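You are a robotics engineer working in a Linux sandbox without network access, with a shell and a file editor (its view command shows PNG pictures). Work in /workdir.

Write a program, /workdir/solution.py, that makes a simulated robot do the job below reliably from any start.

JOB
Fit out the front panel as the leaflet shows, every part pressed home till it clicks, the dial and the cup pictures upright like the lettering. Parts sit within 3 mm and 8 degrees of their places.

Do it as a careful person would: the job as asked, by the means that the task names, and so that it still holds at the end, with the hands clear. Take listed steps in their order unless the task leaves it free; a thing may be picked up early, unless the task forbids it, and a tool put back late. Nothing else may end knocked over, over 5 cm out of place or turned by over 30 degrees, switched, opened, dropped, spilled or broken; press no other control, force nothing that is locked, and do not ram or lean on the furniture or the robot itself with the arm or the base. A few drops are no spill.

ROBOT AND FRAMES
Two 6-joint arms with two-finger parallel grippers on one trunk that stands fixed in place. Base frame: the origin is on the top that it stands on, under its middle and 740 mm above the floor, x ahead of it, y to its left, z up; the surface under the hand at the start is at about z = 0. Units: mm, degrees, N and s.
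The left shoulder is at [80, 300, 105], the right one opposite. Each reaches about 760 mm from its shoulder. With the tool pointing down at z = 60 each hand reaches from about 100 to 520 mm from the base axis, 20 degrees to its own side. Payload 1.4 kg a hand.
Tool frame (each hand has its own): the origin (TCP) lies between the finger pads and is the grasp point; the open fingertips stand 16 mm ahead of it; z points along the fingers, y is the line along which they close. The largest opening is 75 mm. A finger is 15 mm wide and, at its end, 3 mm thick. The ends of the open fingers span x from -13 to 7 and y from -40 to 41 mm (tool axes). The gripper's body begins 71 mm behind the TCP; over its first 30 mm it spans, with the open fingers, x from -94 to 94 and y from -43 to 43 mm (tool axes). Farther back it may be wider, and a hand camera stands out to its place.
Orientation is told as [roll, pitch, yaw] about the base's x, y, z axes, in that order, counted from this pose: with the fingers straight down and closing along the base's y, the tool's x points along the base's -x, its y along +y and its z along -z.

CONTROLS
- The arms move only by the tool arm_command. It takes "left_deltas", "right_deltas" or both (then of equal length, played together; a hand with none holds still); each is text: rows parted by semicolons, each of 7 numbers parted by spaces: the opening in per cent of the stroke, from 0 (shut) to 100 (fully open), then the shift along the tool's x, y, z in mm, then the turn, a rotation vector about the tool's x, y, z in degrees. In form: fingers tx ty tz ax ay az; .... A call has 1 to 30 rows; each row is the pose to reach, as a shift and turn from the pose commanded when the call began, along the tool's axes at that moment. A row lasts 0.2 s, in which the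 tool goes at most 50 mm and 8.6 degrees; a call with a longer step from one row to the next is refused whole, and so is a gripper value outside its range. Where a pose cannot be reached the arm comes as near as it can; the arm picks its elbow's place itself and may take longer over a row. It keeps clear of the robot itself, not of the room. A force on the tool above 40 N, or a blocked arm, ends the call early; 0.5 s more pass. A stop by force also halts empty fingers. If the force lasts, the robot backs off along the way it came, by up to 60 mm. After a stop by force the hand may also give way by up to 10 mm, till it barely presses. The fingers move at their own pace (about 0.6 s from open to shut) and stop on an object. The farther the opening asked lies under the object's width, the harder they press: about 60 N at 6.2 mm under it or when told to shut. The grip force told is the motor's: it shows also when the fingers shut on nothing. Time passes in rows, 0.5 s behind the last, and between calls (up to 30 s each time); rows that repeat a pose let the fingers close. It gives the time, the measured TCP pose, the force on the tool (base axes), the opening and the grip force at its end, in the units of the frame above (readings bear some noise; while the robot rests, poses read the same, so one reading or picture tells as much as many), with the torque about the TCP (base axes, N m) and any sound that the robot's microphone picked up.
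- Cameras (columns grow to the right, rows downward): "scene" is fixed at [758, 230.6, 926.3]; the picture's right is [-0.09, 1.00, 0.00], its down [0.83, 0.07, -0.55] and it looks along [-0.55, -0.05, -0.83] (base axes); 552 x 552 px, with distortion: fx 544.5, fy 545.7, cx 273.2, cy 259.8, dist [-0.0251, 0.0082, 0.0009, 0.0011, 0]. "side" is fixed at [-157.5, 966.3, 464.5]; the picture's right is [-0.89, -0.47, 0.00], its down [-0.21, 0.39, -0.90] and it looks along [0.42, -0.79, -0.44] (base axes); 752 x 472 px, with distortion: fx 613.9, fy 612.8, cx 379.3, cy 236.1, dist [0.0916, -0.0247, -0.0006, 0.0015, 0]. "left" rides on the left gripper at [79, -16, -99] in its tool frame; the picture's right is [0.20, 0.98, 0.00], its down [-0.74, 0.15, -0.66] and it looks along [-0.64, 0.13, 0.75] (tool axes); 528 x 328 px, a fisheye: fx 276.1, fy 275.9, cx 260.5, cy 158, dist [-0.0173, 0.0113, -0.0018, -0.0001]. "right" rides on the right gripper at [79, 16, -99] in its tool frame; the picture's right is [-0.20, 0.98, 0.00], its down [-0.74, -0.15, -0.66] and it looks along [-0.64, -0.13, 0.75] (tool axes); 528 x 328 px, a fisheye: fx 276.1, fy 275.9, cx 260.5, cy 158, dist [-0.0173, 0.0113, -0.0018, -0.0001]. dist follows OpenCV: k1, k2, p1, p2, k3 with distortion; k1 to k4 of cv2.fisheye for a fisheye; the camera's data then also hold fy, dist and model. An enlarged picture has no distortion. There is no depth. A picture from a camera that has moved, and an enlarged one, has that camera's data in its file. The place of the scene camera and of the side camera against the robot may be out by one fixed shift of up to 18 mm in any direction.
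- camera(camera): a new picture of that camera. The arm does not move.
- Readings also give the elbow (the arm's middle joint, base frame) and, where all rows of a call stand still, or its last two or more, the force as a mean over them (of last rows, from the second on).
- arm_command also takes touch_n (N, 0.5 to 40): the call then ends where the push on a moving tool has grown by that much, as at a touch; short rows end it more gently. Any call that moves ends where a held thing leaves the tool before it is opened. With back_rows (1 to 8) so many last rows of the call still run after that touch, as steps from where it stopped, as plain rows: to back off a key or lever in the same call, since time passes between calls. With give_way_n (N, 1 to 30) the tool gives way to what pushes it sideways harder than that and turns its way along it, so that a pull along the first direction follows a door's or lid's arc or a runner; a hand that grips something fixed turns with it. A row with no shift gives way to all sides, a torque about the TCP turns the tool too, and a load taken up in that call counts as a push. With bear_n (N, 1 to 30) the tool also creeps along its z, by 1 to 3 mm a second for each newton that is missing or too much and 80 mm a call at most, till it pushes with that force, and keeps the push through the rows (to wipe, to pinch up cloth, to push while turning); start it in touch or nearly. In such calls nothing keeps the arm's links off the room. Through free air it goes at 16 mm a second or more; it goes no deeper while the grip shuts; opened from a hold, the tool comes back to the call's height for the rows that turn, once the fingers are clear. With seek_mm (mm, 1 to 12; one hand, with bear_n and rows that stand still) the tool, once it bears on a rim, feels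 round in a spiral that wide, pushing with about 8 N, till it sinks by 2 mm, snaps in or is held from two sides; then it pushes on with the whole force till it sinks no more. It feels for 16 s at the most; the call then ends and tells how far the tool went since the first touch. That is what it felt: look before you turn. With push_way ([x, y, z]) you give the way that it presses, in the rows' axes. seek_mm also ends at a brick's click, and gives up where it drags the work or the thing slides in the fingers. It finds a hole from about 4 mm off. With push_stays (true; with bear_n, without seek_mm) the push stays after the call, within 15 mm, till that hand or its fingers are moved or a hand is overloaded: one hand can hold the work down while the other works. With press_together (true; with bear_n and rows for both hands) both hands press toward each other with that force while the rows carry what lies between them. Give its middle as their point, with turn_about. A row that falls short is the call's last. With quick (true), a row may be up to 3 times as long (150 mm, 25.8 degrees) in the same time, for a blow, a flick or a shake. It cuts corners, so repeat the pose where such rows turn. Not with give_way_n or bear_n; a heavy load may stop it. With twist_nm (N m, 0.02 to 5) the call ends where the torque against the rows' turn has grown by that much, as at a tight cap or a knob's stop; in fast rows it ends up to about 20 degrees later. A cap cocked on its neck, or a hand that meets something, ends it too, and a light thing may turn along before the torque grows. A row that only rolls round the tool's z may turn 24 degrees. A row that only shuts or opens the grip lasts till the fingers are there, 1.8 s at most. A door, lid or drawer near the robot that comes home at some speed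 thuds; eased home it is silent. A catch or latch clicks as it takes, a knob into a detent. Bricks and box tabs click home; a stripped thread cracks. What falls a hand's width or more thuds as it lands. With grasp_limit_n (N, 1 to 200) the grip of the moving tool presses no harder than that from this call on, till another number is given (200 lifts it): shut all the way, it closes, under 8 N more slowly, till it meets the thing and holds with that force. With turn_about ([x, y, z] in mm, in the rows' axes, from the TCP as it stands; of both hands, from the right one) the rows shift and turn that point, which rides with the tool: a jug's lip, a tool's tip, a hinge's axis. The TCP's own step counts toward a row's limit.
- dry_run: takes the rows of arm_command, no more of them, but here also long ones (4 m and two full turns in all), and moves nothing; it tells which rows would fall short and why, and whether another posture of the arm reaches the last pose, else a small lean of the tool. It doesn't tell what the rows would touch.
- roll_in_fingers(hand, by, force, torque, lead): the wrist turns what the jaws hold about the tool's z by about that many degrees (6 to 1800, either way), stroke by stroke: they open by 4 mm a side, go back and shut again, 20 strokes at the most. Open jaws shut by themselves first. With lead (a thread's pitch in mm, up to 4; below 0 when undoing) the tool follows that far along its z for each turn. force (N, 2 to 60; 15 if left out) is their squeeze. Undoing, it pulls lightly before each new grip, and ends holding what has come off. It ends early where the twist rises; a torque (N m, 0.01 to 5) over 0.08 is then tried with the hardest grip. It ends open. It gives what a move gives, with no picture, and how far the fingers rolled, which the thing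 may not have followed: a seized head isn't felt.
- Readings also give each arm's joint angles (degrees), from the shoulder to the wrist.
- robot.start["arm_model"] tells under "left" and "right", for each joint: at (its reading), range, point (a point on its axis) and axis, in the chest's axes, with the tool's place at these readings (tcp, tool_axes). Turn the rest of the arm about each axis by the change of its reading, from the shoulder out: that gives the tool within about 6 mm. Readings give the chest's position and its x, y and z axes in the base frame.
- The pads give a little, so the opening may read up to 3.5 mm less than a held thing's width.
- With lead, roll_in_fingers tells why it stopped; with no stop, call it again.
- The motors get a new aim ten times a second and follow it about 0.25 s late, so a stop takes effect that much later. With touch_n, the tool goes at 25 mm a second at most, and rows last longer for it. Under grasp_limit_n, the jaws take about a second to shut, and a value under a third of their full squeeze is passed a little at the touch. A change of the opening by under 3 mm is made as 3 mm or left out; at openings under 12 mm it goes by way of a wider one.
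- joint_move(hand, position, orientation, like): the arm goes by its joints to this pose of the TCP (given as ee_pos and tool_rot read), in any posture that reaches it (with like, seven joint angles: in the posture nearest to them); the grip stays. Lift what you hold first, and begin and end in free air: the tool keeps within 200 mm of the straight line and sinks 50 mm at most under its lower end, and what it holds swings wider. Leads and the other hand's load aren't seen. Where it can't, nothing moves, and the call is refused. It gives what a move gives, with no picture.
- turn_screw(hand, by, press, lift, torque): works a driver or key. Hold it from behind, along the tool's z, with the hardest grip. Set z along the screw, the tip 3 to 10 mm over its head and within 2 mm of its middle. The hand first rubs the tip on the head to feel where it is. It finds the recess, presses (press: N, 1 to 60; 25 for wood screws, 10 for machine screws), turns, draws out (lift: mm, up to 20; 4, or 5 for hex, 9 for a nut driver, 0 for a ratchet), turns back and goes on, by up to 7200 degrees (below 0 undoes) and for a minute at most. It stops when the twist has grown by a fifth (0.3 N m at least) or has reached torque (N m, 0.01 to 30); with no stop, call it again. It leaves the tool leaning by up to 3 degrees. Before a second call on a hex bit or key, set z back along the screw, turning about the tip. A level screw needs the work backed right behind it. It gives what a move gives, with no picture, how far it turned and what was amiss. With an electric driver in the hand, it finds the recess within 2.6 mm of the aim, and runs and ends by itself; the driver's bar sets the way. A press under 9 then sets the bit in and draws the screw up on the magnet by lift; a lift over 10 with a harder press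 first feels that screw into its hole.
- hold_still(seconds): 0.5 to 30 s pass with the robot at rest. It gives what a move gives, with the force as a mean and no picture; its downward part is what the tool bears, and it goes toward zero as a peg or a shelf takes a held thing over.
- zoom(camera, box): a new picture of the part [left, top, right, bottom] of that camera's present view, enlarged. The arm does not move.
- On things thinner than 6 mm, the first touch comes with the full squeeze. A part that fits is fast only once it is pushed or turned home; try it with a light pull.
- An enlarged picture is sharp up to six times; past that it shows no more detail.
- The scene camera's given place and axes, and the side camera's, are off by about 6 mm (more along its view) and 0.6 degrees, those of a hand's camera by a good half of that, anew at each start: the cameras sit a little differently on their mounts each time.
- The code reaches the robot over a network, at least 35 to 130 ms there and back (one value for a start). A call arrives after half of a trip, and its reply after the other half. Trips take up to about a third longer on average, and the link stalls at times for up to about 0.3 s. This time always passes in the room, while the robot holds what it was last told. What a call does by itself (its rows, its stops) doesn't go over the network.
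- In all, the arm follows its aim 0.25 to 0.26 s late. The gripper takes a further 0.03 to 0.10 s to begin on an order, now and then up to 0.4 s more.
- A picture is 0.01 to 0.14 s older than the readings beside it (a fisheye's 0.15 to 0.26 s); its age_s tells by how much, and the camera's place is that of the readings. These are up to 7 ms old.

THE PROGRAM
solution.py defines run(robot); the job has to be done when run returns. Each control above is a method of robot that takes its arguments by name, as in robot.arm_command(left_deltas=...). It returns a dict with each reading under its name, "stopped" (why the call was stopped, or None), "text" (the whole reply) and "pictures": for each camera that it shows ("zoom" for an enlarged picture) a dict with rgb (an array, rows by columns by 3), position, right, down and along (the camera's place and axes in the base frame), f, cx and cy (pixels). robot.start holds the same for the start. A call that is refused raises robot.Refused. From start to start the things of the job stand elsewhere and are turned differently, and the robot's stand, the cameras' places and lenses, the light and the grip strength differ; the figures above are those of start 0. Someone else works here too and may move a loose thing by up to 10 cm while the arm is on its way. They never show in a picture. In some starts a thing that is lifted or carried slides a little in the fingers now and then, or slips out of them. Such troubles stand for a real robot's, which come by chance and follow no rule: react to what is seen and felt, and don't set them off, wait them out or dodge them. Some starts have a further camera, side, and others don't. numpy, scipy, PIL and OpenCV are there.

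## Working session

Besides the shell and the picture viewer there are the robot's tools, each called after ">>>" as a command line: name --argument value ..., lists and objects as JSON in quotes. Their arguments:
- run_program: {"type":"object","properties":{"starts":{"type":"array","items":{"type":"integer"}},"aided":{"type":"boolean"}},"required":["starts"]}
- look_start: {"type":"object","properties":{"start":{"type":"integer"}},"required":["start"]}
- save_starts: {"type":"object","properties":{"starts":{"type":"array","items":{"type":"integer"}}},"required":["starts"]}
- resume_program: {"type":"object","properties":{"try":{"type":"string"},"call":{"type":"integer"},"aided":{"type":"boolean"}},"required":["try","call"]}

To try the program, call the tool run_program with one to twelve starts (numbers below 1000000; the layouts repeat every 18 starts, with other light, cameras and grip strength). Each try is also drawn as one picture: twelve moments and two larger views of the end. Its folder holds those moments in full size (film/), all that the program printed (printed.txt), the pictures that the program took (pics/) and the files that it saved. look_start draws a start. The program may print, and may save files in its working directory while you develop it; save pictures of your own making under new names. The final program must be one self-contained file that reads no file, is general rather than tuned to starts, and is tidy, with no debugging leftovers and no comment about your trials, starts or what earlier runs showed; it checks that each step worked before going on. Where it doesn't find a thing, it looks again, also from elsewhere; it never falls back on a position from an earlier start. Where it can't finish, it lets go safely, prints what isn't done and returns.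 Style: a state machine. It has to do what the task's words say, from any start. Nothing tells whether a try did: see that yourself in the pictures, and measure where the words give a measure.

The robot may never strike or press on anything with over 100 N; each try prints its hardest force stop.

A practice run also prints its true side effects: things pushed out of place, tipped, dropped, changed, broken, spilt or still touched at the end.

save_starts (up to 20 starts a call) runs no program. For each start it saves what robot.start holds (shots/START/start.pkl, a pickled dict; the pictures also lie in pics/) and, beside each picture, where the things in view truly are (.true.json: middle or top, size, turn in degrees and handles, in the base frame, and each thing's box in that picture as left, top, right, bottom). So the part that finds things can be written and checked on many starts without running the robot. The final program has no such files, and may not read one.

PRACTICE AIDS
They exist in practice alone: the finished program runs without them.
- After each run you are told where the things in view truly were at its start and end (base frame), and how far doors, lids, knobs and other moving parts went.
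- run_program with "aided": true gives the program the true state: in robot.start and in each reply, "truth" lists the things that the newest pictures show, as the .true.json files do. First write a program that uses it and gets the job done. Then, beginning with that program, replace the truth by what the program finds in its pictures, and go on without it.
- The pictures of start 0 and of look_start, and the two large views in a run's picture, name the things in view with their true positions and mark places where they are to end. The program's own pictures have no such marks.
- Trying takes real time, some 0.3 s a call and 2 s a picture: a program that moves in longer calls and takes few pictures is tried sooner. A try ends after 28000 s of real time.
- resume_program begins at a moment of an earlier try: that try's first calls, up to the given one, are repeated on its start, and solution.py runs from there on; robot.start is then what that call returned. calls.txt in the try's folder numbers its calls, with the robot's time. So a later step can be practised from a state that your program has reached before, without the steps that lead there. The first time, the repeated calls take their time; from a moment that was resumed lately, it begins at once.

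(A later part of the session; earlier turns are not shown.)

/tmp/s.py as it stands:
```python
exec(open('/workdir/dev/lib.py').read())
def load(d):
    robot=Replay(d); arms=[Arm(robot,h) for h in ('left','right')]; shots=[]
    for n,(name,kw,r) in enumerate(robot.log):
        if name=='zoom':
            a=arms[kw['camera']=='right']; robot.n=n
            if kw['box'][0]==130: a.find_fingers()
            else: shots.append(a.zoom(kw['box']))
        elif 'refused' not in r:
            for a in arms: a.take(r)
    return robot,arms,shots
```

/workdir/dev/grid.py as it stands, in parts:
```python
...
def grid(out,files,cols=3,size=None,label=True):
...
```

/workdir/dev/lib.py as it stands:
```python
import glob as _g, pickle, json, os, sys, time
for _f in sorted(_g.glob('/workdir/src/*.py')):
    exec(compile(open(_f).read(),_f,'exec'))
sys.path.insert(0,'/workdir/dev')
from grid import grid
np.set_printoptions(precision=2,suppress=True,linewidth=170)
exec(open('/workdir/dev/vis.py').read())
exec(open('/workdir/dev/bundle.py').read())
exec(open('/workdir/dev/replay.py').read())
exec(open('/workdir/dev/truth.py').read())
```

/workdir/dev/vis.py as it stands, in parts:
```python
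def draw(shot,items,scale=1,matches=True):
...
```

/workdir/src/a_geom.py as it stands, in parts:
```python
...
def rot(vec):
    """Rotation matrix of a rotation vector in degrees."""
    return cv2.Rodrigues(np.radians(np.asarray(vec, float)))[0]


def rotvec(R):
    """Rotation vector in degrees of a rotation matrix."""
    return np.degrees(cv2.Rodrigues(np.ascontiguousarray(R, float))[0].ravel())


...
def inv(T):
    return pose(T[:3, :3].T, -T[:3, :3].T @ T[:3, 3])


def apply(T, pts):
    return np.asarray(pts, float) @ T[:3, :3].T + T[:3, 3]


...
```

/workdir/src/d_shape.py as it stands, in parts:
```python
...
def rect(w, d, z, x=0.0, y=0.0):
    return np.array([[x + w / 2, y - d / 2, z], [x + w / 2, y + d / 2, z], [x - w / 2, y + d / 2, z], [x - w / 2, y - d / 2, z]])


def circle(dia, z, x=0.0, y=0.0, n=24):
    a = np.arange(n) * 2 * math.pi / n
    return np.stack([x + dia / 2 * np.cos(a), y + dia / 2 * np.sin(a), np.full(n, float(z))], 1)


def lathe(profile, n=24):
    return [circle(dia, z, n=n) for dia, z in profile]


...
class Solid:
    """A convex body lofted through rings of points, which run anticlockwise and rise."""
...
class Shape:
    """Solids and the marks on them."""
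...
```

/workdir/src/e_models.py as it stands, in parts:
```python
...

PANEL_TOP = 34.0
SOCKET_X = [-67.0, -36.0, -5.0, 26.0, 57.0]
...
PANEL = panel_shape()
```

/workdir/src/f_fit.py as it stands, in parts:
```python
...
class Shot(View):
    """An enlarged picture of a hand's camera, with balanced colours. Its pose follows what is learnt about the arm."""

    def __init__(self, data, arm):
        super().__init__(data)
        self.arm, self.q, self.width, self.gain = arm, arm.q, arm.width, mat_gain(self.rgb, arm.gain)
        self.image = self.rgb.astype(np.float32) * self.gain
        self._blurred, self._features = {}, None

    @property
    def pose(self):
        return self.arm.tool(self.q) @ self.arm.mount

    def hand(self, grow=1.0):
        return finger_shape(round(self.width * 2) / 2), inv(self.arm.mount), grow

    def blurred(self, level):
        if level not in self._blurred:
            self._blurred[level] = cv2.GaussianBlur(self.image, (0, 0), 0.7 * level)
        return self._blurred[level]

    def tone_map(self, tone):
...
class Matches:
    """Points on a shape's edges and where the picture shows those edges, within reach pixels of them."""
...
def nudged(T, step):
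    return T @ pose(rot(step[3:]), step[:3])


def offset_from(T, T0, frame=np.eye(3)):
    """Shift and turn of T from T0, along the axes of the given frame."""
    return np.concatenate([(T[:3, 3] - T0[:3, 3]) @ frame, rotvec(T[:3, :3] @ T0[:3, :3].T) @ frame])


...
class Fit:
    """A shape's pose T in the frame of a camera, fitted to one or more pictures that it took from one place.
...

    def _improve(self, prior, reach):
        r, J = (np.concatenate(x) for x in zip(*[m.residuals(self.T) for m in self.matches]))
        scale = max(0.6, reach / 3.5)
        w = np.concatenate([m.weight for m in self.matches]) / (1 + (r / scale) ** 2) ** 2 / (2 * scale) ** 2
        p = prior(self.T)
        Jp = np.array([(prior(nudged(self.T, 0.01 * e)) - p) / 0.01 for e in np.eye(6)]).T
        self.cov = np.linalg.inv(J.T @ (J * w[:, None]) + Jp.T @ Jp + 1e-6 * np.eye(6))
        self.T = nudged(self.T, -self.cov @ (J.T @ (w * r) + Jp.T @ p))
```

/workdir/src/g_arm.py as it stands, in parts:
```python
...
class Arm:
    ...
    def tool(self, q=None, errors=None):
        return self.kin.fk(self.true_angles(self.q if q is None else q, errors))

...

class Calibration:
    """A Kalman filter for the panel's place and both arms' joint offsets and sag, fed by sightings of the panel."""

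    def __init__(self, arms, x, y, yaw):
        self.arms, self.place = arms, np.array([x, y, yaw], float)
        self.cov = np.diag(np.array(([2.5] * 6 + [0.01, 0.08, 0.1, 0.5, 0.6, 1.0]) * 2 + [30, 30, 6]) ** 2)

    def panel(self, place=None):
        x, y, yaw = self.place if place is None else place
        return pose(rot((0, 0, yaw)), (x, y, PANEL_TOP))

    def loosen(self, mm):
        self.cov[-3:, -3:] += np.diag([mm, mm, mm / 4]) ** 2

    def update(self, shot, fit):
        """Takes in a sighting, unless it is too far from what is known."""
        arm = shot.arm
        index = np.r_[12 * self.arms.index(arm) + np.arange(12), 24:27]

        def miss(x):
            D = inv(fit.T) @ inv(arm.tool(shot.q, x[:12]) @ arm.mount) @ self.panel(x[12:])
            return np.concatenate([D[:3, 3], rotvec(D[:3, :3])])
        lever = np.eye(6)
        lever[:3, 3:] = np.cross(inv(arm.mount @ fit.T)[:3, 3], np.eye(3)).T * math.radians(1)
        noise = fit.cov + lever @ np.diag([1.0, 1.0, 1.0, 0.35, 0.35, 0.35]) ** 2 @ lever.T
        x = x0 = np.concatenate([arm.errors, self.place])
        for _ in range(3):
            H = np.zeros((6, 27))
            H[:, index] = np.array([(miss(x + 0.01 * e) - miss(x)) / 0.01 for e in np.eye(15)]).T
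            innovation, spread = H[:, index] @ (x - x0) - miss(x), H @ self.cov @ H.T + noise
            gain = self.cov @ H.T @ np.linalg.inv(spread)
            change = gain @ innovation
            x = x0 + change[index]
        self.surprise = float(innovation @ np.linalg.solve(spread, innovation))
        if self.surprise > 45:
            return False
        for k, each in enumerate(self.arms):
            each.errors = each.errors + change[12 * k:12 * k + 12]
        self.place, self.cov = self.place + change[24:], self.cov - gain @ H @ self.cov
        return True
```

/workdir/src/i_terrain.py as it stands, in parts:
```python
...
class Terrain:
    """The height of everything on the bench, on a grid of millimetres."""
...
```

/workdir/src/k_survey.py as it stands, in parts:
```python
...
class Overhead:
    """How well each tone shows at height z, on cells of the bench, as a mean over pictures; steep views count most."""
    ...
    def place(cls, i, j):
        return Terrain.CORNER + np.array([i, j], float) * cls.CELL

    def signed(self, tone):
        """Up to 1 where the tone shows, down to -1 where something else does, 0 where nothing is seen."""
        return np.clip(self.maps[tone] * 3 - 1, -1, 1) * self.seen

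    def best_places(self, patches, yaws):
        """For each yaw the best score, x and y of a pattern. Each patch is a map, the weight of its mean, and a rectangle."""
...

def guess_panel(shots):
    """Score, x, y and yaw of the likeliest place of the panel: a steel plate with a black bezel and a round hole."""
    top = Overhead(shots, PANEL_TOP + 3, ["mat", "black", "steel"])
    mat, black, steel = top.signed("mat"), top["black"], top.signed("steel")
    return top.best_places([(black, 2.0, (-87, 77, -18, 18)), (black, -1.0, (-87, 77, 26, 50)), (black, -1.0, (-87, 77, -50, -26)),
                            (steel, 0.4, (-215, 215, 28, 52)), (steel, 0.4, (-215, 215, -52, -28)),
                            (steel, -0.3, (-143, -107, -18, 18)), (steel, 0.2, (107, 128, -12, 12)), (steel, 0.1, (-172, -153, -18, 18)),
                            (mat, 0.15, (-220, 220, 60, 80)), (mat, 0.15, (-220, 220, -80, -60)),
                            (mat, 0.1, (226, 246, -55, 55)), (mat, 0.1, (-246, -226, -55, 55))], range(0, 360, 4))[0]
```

View /workdir/pics/g.png

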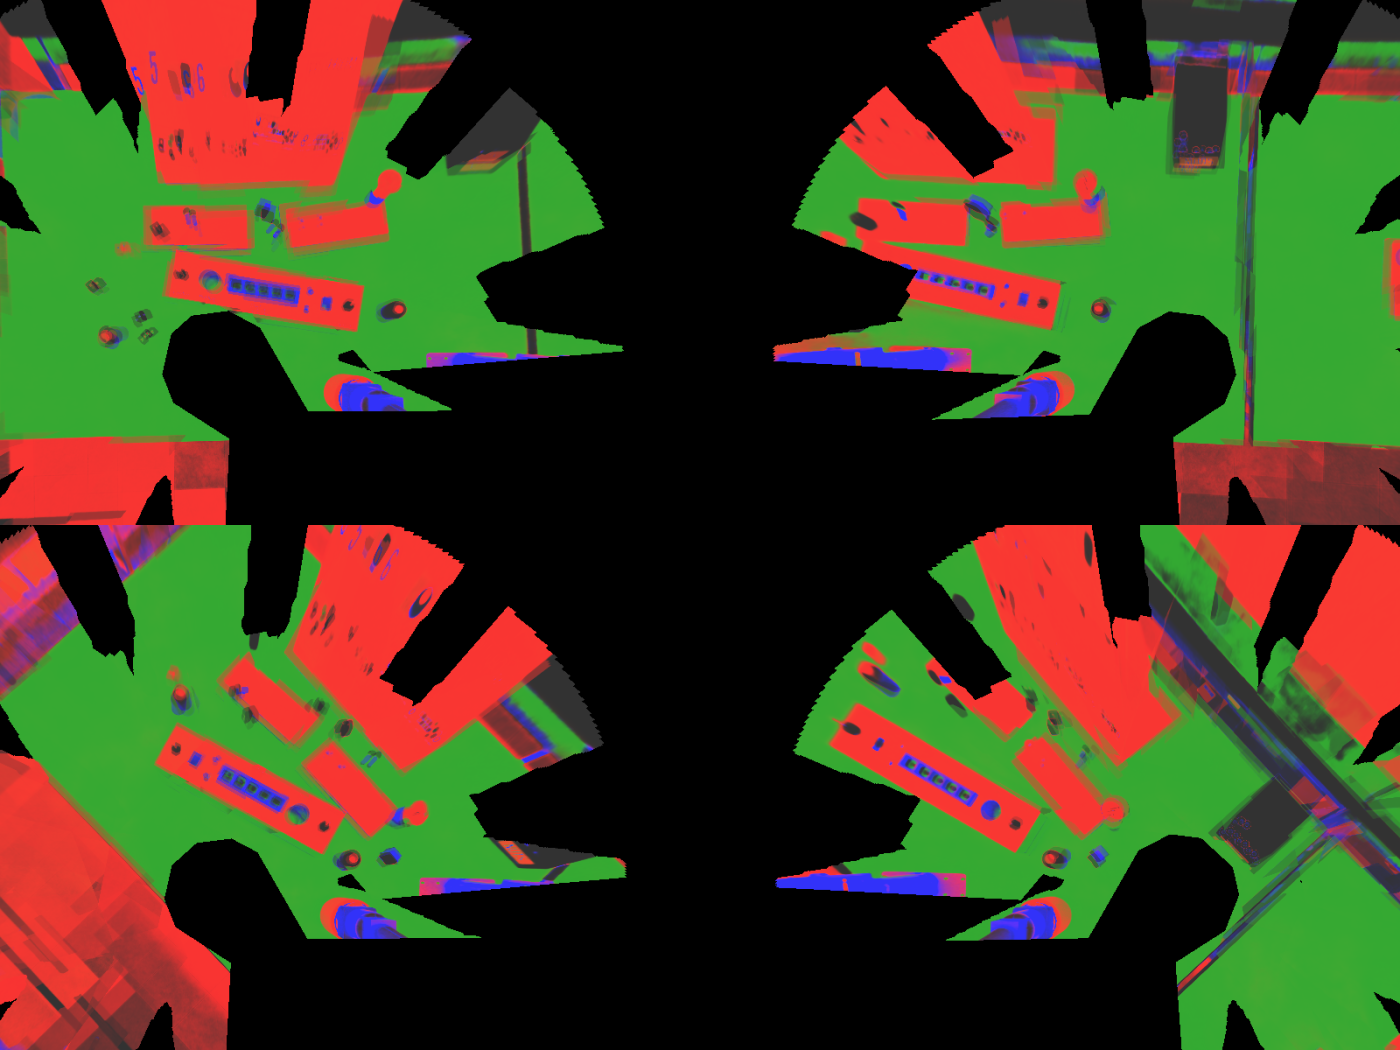

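```bash
cd /workdir && python3 - <<'EOF'
p='src/g_arm.py'; s=open(p).read()
i=s.index('class Calibration:')
s=s[:i]+'''class Calibration:
    """A Kalman filter for the panel's place and both arms' joint offsets and sag, fed by sightings of the panel."""
    SCATTER = np.random.default_rng(1).normal(size=(30, 6)) * np.linspace(0, 1.4, 30)[np.r_[0, 29:0:-1], None] ** 0.5

    def __init__(self, arms, x, y, yaw):
        self.arms, self.place = arms, np.array([x, y, yaw], float)
        self.cov = np.diag(np.array(([2.5] * 6 + [0.01, 0.08, 0.1, 0.5, 0.6, 1.0]) * 2 + [15, 15, 4]) ** 2)

    def panel(self, place=None):
        x, y, yaw = self.place if place is None else place
        return pose(rot((0, 0, yaw)), (x, y, PANEL_TOP))

    def loosen(self, mm):
        self.cov[-3:, -3:] += np.diag([mm, mm, mm / 4]) ** 2

    def _compare(self, shot, T, change):
        """With the state changed so: how the panel should lie from its pose T in the picture, the slope of that, and its noise."""
        arm = shot.arm
        index = np.r_[12 * self.arms.index(arm) + np.arange(12), 24:27]

        def miss(x):
            return step_between(T, inv(arm.tool(shot.q, x[:12]) @ arm.mount) @ self.panel(x[12:]))
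        x, H, lever = np.concatenate([arm.errors, self.place]) + change[index], np.zeros((6, 27)), np.eye(6)
        H[:, index] = np.array([(miss(x + 0.01 * e) - miss(x)) / 0.01 for e in np.eye(15)]).T
        lever[:3, 3:] = np.cross(inv(arm.mount @ T)[:3, 3], np.eye(3)).T * math.radians(1)
        return miss(x), H, lever @ np.diag([1.0, 1.0, 1.0, 0.35, 0.35, 0.35]) ** 2 @ lever.T

    def fit(self, shot, screens=(), tries=30):
        """The best fit of the panel to a picture, begun from poses as widely scattered as its place is in doubt."""
        expected = inv(shot.pose) @ self.panel()
        _, H, noise = self._compare(shot, expected, np.zeros(27))
        root = np.linalg.cholesky(H @ self.cov @ H.T + noise)
        whiten, best = np.linalg.inv(root) / 4, None
        for k, scatter in enumerate(self.SCATTER[:tries]):
            fit = Fit([shot], PANEL, nudged(expected, root @ scatter), lambda T: whiten @ step_between(expected, T),
                      (24, 14, 8, 5, 3) if k % 2 else (14, 8, 5, 3), 3.0, [shot.hand(), *screens])
            best = fit if best is None or fit.merit > best.merit else best
            if best.support > 0.8 and best.count > 80:
                break
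        return best

    def update(self, shot, fit):
        """Takes in a sighting, unless it is poor or too far from what is known."""
        if fit.support < 0.55 or fit.count < 40:
            return False
        change = np.zeros(27)
        for _ in range(3):
            miss, H, noise = self._compare(shot, fit.T, change)
            innovation, spread = H @ change - miss, H @ self.cov @ H.T + noise + fit.cov
            gain = self.cov @ H.T @ np.linalg.inv(spread)
            change = gain @ innovation
        self.surprise = float(innovation @ np.linalg.solve(spread, innovation))
        if self.surprise > 45:
            return False
        for k, arm in enumerate(self.arms):
            arm.errors = arm.errors + change[12 * k:12 * k + 12]
        self.place, self.cov = self.place + change[24:], self.cov - gain @ H @ self.cov
        return True
'''
open(p,'w').write(s)
p='src/f_fit.py'; s=open(p).read()
s=s.replace('''def offset_from(''','''def step_between(A, B):
    """The step by which A is nudged to B."""
    D = inv(A) @ B
    return np.concatenate([D[:3, 3], rotvec(D[:3, :3])])


def offset_from(''')
s=s.replace('''    def _improve(''','''    @property
    def merit(self):
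        return self.support * self.count / (self.count + 30.0)

    def _improve(''')
open(p,'w').write(s)
p='src/e_models.py'; s=open(p).read()
s+='''

def stand_shape(bases):
    """The mast at the origin and the feet of the arms."""
    solids = [Solid("dark", lathe([(116, 0), (116, 45), (84, 125)], 12)), Solid("dark", lathe([(70, 0), (70, 900)], 12))]
    for x, y, _ in bases:
        solids += [Solid("dark", [rect(80, 210, z, x, y) for z in (0, 10)]), Solid("dark", [circle(110, z, x, y, 12) for z in (0, 190)])]
    return Shape(solids)
'''
open(p,'w').write(s)
p='src/k_survey.py'; s=open(p).read()
s=s.replace('def guess_panel(shots):','def guess_panel(shots, hidden):').replace('["mat", "black", "steel"])','["mat", "black", "steel"], hidden)')
open(p,'w').write(s)
EOF
cat > /tmp/m.py <<'EOF'
exec(open('/tmp/s.py').read())
ims=[]
for d in ('011_start0','011_start7'):
    robot,arms,shots=load(d); stand=stand_shape([a.kin.base for a in arms])
    g=guess_panel(shots,[(stand,np.eye(4))]); print(np.array(g)); cal=Calibration(arms,*g[1:])
    def share(s):
        T=inv(s.pose)@cal.panel(); m=Matches(s,PANEL,T,3,6.0,[s.hand()]); return (1/np.linalg.norm(apply(T,m.pts),axis=1)).sum()*250
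    for s in sorted(shots,key=share,reverse=True):
        if share(s)<30: break
        t=time.time(); f=cal.fit(s); print(s.arm.hand,round(share(s)),round(f.support,2),f.count,cal.update(s,f),round(cal.surprise,1),cal.place,round(time.time()-t,1))
    for a in arms: print(a.errors)
    for s in (shots[6],shots[7],shots[19],shots[20]): ims.append(draw(s,[(stand,inv(s.pose)),(PANEL,inv(s.pose)@cal.panel())]))
grid('/workdir/pics/g.png',ims,4,420)
EOF
python3 /tmp/m.py
```

```text
[  2.78 233.   193.   260.  ]
left 214 0.98 485 True 1.0 [234.3  198.38 260.11] 0.1
left 180 0.98 396 True 1.1 [233.99 198.19 259.99] 0.1
right 148 0.95 503 True 1.5 [233.85 197.39 259.84] 0.1
right 147 0.95 450 True 2.3 [234.17 197.43 260.06] 0.1
left 149 0.97 365 True 2.5 [234.07 197.86 260.07] 0.1
left 82 0.94 186 True 1.6 [233.73 198.36 260.1 ] 0.1
left 68 0.93 161 True 2.2 [233.59 198.65 260.12] 0.0
right 52 0.94 163 True 2.7 [233.45 198.33 260.04] 0.0
[-0.55  0.12 -0.89  1.78 -1.24  0.19  0.    0.03  0.14  0.56  1.    1.7 ]
[ 0.77  1.21 -1.63  2.04  0.38 -1.62  0.    0.02  0.13  0.45  1.    1.7 ]
[  2.82 297.   225.    60.  ]
left 205 0.98 497 True 0.4 [299.93 226.56  60.03] 0.0
left 185 0.99 456 True 2.7 [298.11 225.63  61.21] 0.0
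right 164 0.94 591 True 1.6 [297.33 223.2   60.6 ] 0.2
right 108 0.96 376 True 1.9 [297.78 224.44  60.96] 0.1
left 112 0.95 279 True 2.9 [297.09 224.61  61.03] 0.1
left 93 0.99 234 True 4.4 [297.12 224.48  61.02] 0.0
left 85 0.96 207 True 1.6 [296.93 224.6   61.04] 0.0
left 85 0.98 198 True 0.9 [296.86 224.6   61.05] 0.0
left 54 0.9 125 True 2.5 [296.77 224.69  61.06] 0.0
left 40 0.88 101 True 2.2 [297.06 224.56  61.03] 0.0
[-0.63 -0.07 -0.81  1.33  0.2  -1.21  0.   -0.02  0.14  0.53  1.    1.7 ]
[ 0.18  0.53 -0.51  2.56  0.51 -1.6   0.    0.02  0.14  0.41  1.    1.7 ]
```

View /workdir/pics/g.png

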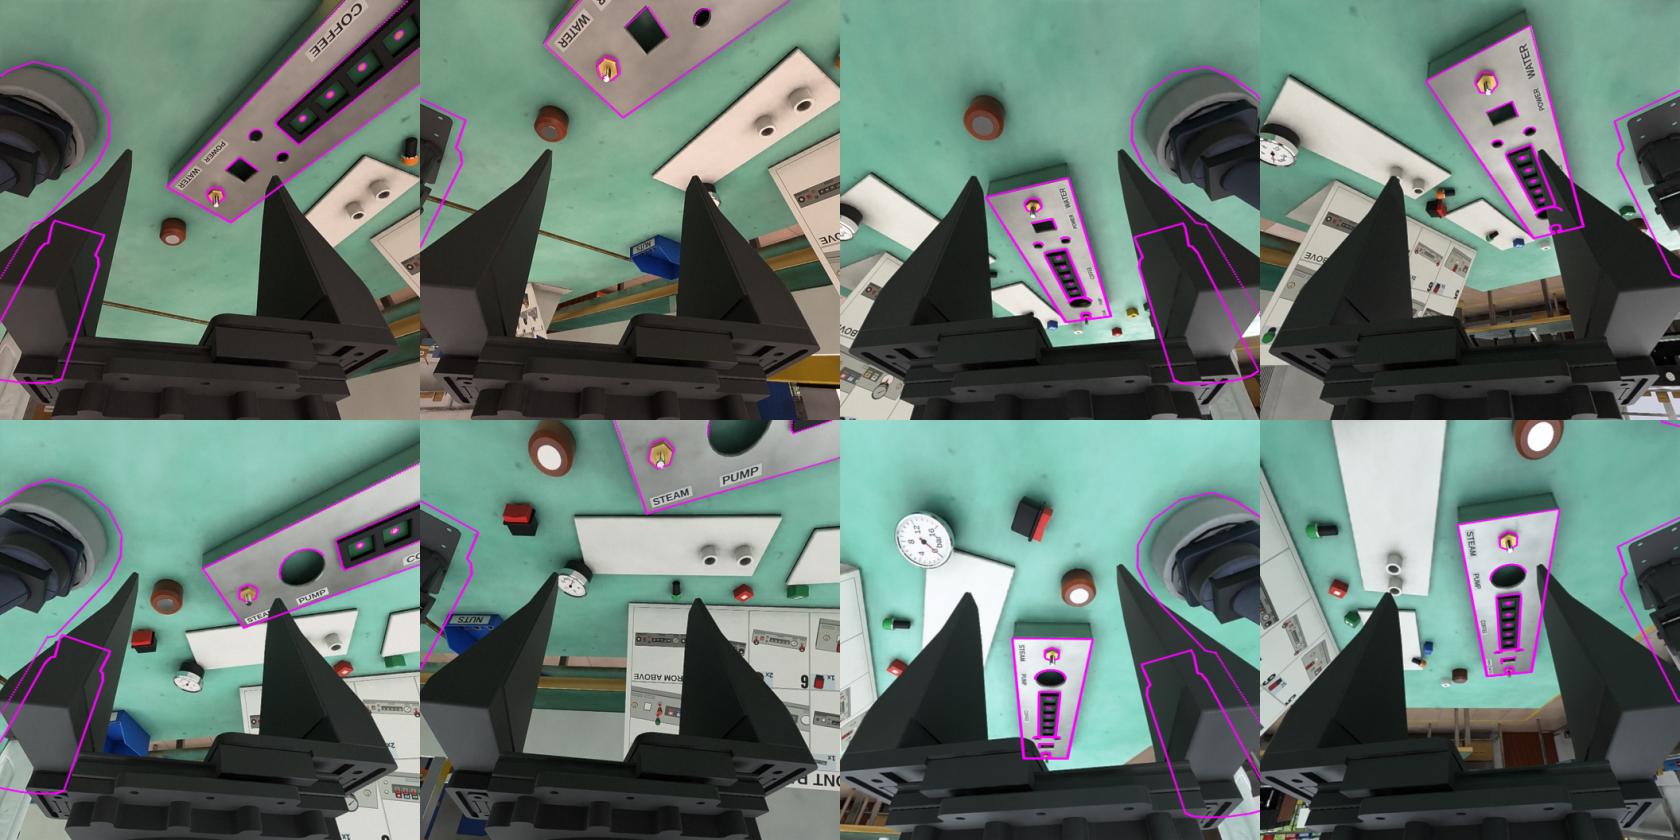

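```bash
cd /workdir && cat >> src/e_models.py <<'EOF'


def leaflet_shape():
    """The leaflet on its stand: the origin is the middle of its foot, y points to the back."""
    return Shape([Solid("white", [rect(424, 196, 0, 0, 97), rect(424, 8, 268, 0, 138)])])


LEAFLET = leaflet_shape()
EOF
cat >> src/k_survey.py <<'EOF'


def guess_leaflet(shots, hidden, panel):
    """The pose of the leaflet, whose foot runs about along the panel; None where it isn't in sight."""
    ground = Overhead(shots, 0, ["mat", "white"], hidden)
    mat, paper = ground.signed("mat"), ground.signed("white")
    back = panel[:2, 1] * np.sign(panel[:2, 1] @ panel[:2, 3])
    score, x, y, yaw = ground.best_places(
        [(paper, 1.0, (-205, 205, 4, 40)), (paper, 1.0, (-205, 205, 40, 160)), (np.maximum(mat, 0), -8.0, (-205, 205, 4, 160)),
         (mat, 0.7, (-210, 210, -10, 0)), (mat, 0.15, (214, 238, -8, 12)), (mat, 0.15, (-238, -214, -8, 12))],
        math.degrees(math.atan2(-back[0], back[1])) + np.arange(-39, 40, 1.5))[0]
    return pose(rot((0, 0, yaw)), (x, y, 0)) if score > 1.2 else None


def opened(mask, mm):
    """What remains of a mask of cells when all that is narrower than mm is taken off."""
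    core = cv2.distanceTransform(mask.astype(np.uint8), cv2.DIST_L2, 5) * Overhead.CELL > mm / 2
    return mask & (cv2.distanceTransform((~core).astype(np.uint8), cv2.DIST_L2, 5) * Overhead.CELL <= mm / 2 + 4)


def smooth(cells, mm):
    return cv2.GaussianBlur(cells.astype(np.float32), (0, 0), mm / Overhead.CELL)


class Ground:
    """The bench without the known things: bare mat, flat white boards, and clutter, which may be the taller the wider it is."""

    def __init__(self, shots, hidden):
        low, high = Overhead(shots, 0, ["mat", "white"], hidden), Overhead(shots, BOARD_TOP, ["white"], hidden)
        near = tuple(ndimage.distance_transform_edt(~low.seen, return_distances=False, return_indices=True))
        self.mat = low["mat"][near] > 0.35
        white = (np.minimum(low["white"], np.where(high.seen, high["white"], 1))[near] > 0.4) & ~self.mat
        self.board = white & ~opened(white, 150)
        self.clutter = opened(low.seen & ~self.mat & ~self.board, 56)
        depth = cv2.distanceTransform((self.clutter | ~low.seen & self.clutter[near]).astype(np.uint8), cv2.DIST_L2, 5) * Overhead.CELL
        heights = np.where(depth > 0, np.clip(2 * depth, 62, 400), BOARD_TOP * opened(self.board, 14)).astype(np.float32)
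        self.heights = cv2.resize(heights, Terrain.SIZE[::-1], interpolation=cv2.INTER_NEAREST)
        self.mat &= low.seen


class Spot:
    """A patch of colour that may be a part."""

    def __init__(self, cue, point, strength):
        self.cue, self.point, self.strength, self.visited = cue, point, strength, False


def find_spots(shots, hidden, ground):
    """Small patches of the parts' colours, of white on the mat, and of dark on the boards."""
    colours = ["yellow", "green", "blue", "red", "orange", "brown"]
    low, high = Overhead(shots, 14, colours + ["white", "mat"], hidden), Overhead(shots, 26, ["white", "dark"], hidden)
    wide_white = cv2.dilate(opened(smooth(low["white"], 4) > 0.5, 64).astype(np.uint8), np.ones((7, 7)))
    cues = {tone: (low[tone], 14) for tone in colours}
    cues["white"] = (low["white"] * (1 - wide_white), 14)
    cues["dark"] = (high["dark"] * np.clip(smooth(high["white"], 9) * 4 - 1.2, 0, 1) * 2, 26)
    spots = []
    for cue, (cells, z) in cues.items():
        strength = smooth(cells, 5) - 1.5 * smooth(cells, 35)
        strength[cv2.dilate(ground.clutter.astype(np.uint8), np.ones((5, 5))) > 0] = 0
        for i, j in zip(*np.nonzero((strength > 0.06) & (strength == cv2.dilate(strength, np.ones((15, 15)))))):
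            spots.append(Spot(cue, np.append(Overhead.place(i, j), z), float(strength[i, j])))
    return sorted(spots, key=lambda s: -s.strength)
EOF
sed -i 's/^PANEL_TOP = 34.0/PANEL_TOP, BOARD_TOP = 34.0, 8.0/' src/e_models.py
cat >> /tmp/s.py <<'EOF'
def calib(arms,shots,stand):
    g=guess_panel(shots,[(stand,np.eye(4))]); cal=Calibration(arms,*g[1:])
    def share(s):
        T=inv(s.pose)@cal.panel(); m=Matches(s,PANEL,T,3,6.0,[s.hand()]); return (1/np.linalg.norm(apply(T,m.pts),axis=1)).sum()*250
    for s in sorted(shots,key=share,reverse=True):
        if share(s)<30: break
        cal.update(s,cal.fit(s))
    return cal
COL=dict(yellow=(0,255,255),green=(0,255,0),blue=(255,80,0),red=(0,0,255),orange=(0,140,255),brown=(30,60,120),white=(255,255,255),dark=(255,0,255))
def show_ground(ground,spots,leaf,truth):
    h=ground.heights[::2,::2]; im=np.dstack([np.where(h>20,80,h*20),ground.mat*70+np.where(h>20,0,h*20),np.where(h>20,60+h*.45,h*20)]).astype(np.uint8)[::-1,::-1].copy()
    P=lambda p:(int((800-p[1])/2),int((900-p[0])/2))
    if leaf is not None: cv2.polylines(im,[np.array([P(p) for p in apply(leaf,rect(420,193,0,0,96))])],True,(255,255,0),1)
    for t in truth:
        if 'leaf' in t['name'] or 'board' in t['name']: cv2.polylines(im,[np.array([P(p) for p in apply(pose(rot((0,0,t['yaw'])),t['centre']),rect(*t['size'][:2],0))])],True,(0,0,255),1)
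        else: cv2.drawMarker(im,P(t['centre']),(0,0,0),cv2.MARKER_CROSS,14,2)
    for s in spots: cv2.circle(im,P(s.point),int(3+s.strength*14),COL[s.cue],2)
    return im
EOF
cat > /tmp/m.py <<'EOF'
exec(open('/tmp/s.py').read())
ims=[]
for d in ('011_start0','011_start7'):
    robot,arms,shots=load(d); stand=stand_shape([a.kin.base for a in arms]); cal=calib(arms,shots,stand); t=time.time()
    hidden=[(stand,np.eye(4)),(PANEL,cal.panel())]; leaf=guess_leaflet(shots,hidden,cal.panel()); hidden.append((LEAFLET,leaf))
    g=Ground(shots,hidden); spots=find_spots(shots,hidden,g); print(time.time()-t,len(spots))
    ims.append(show_ground(g,spots,leaf,robot.start['truth']))
grid('/workdir/pics/g.png',ims,2)
EOF
python3 /tmp/m.py
```

```text
8.800936937332153 256
8.884689807891846 219
```

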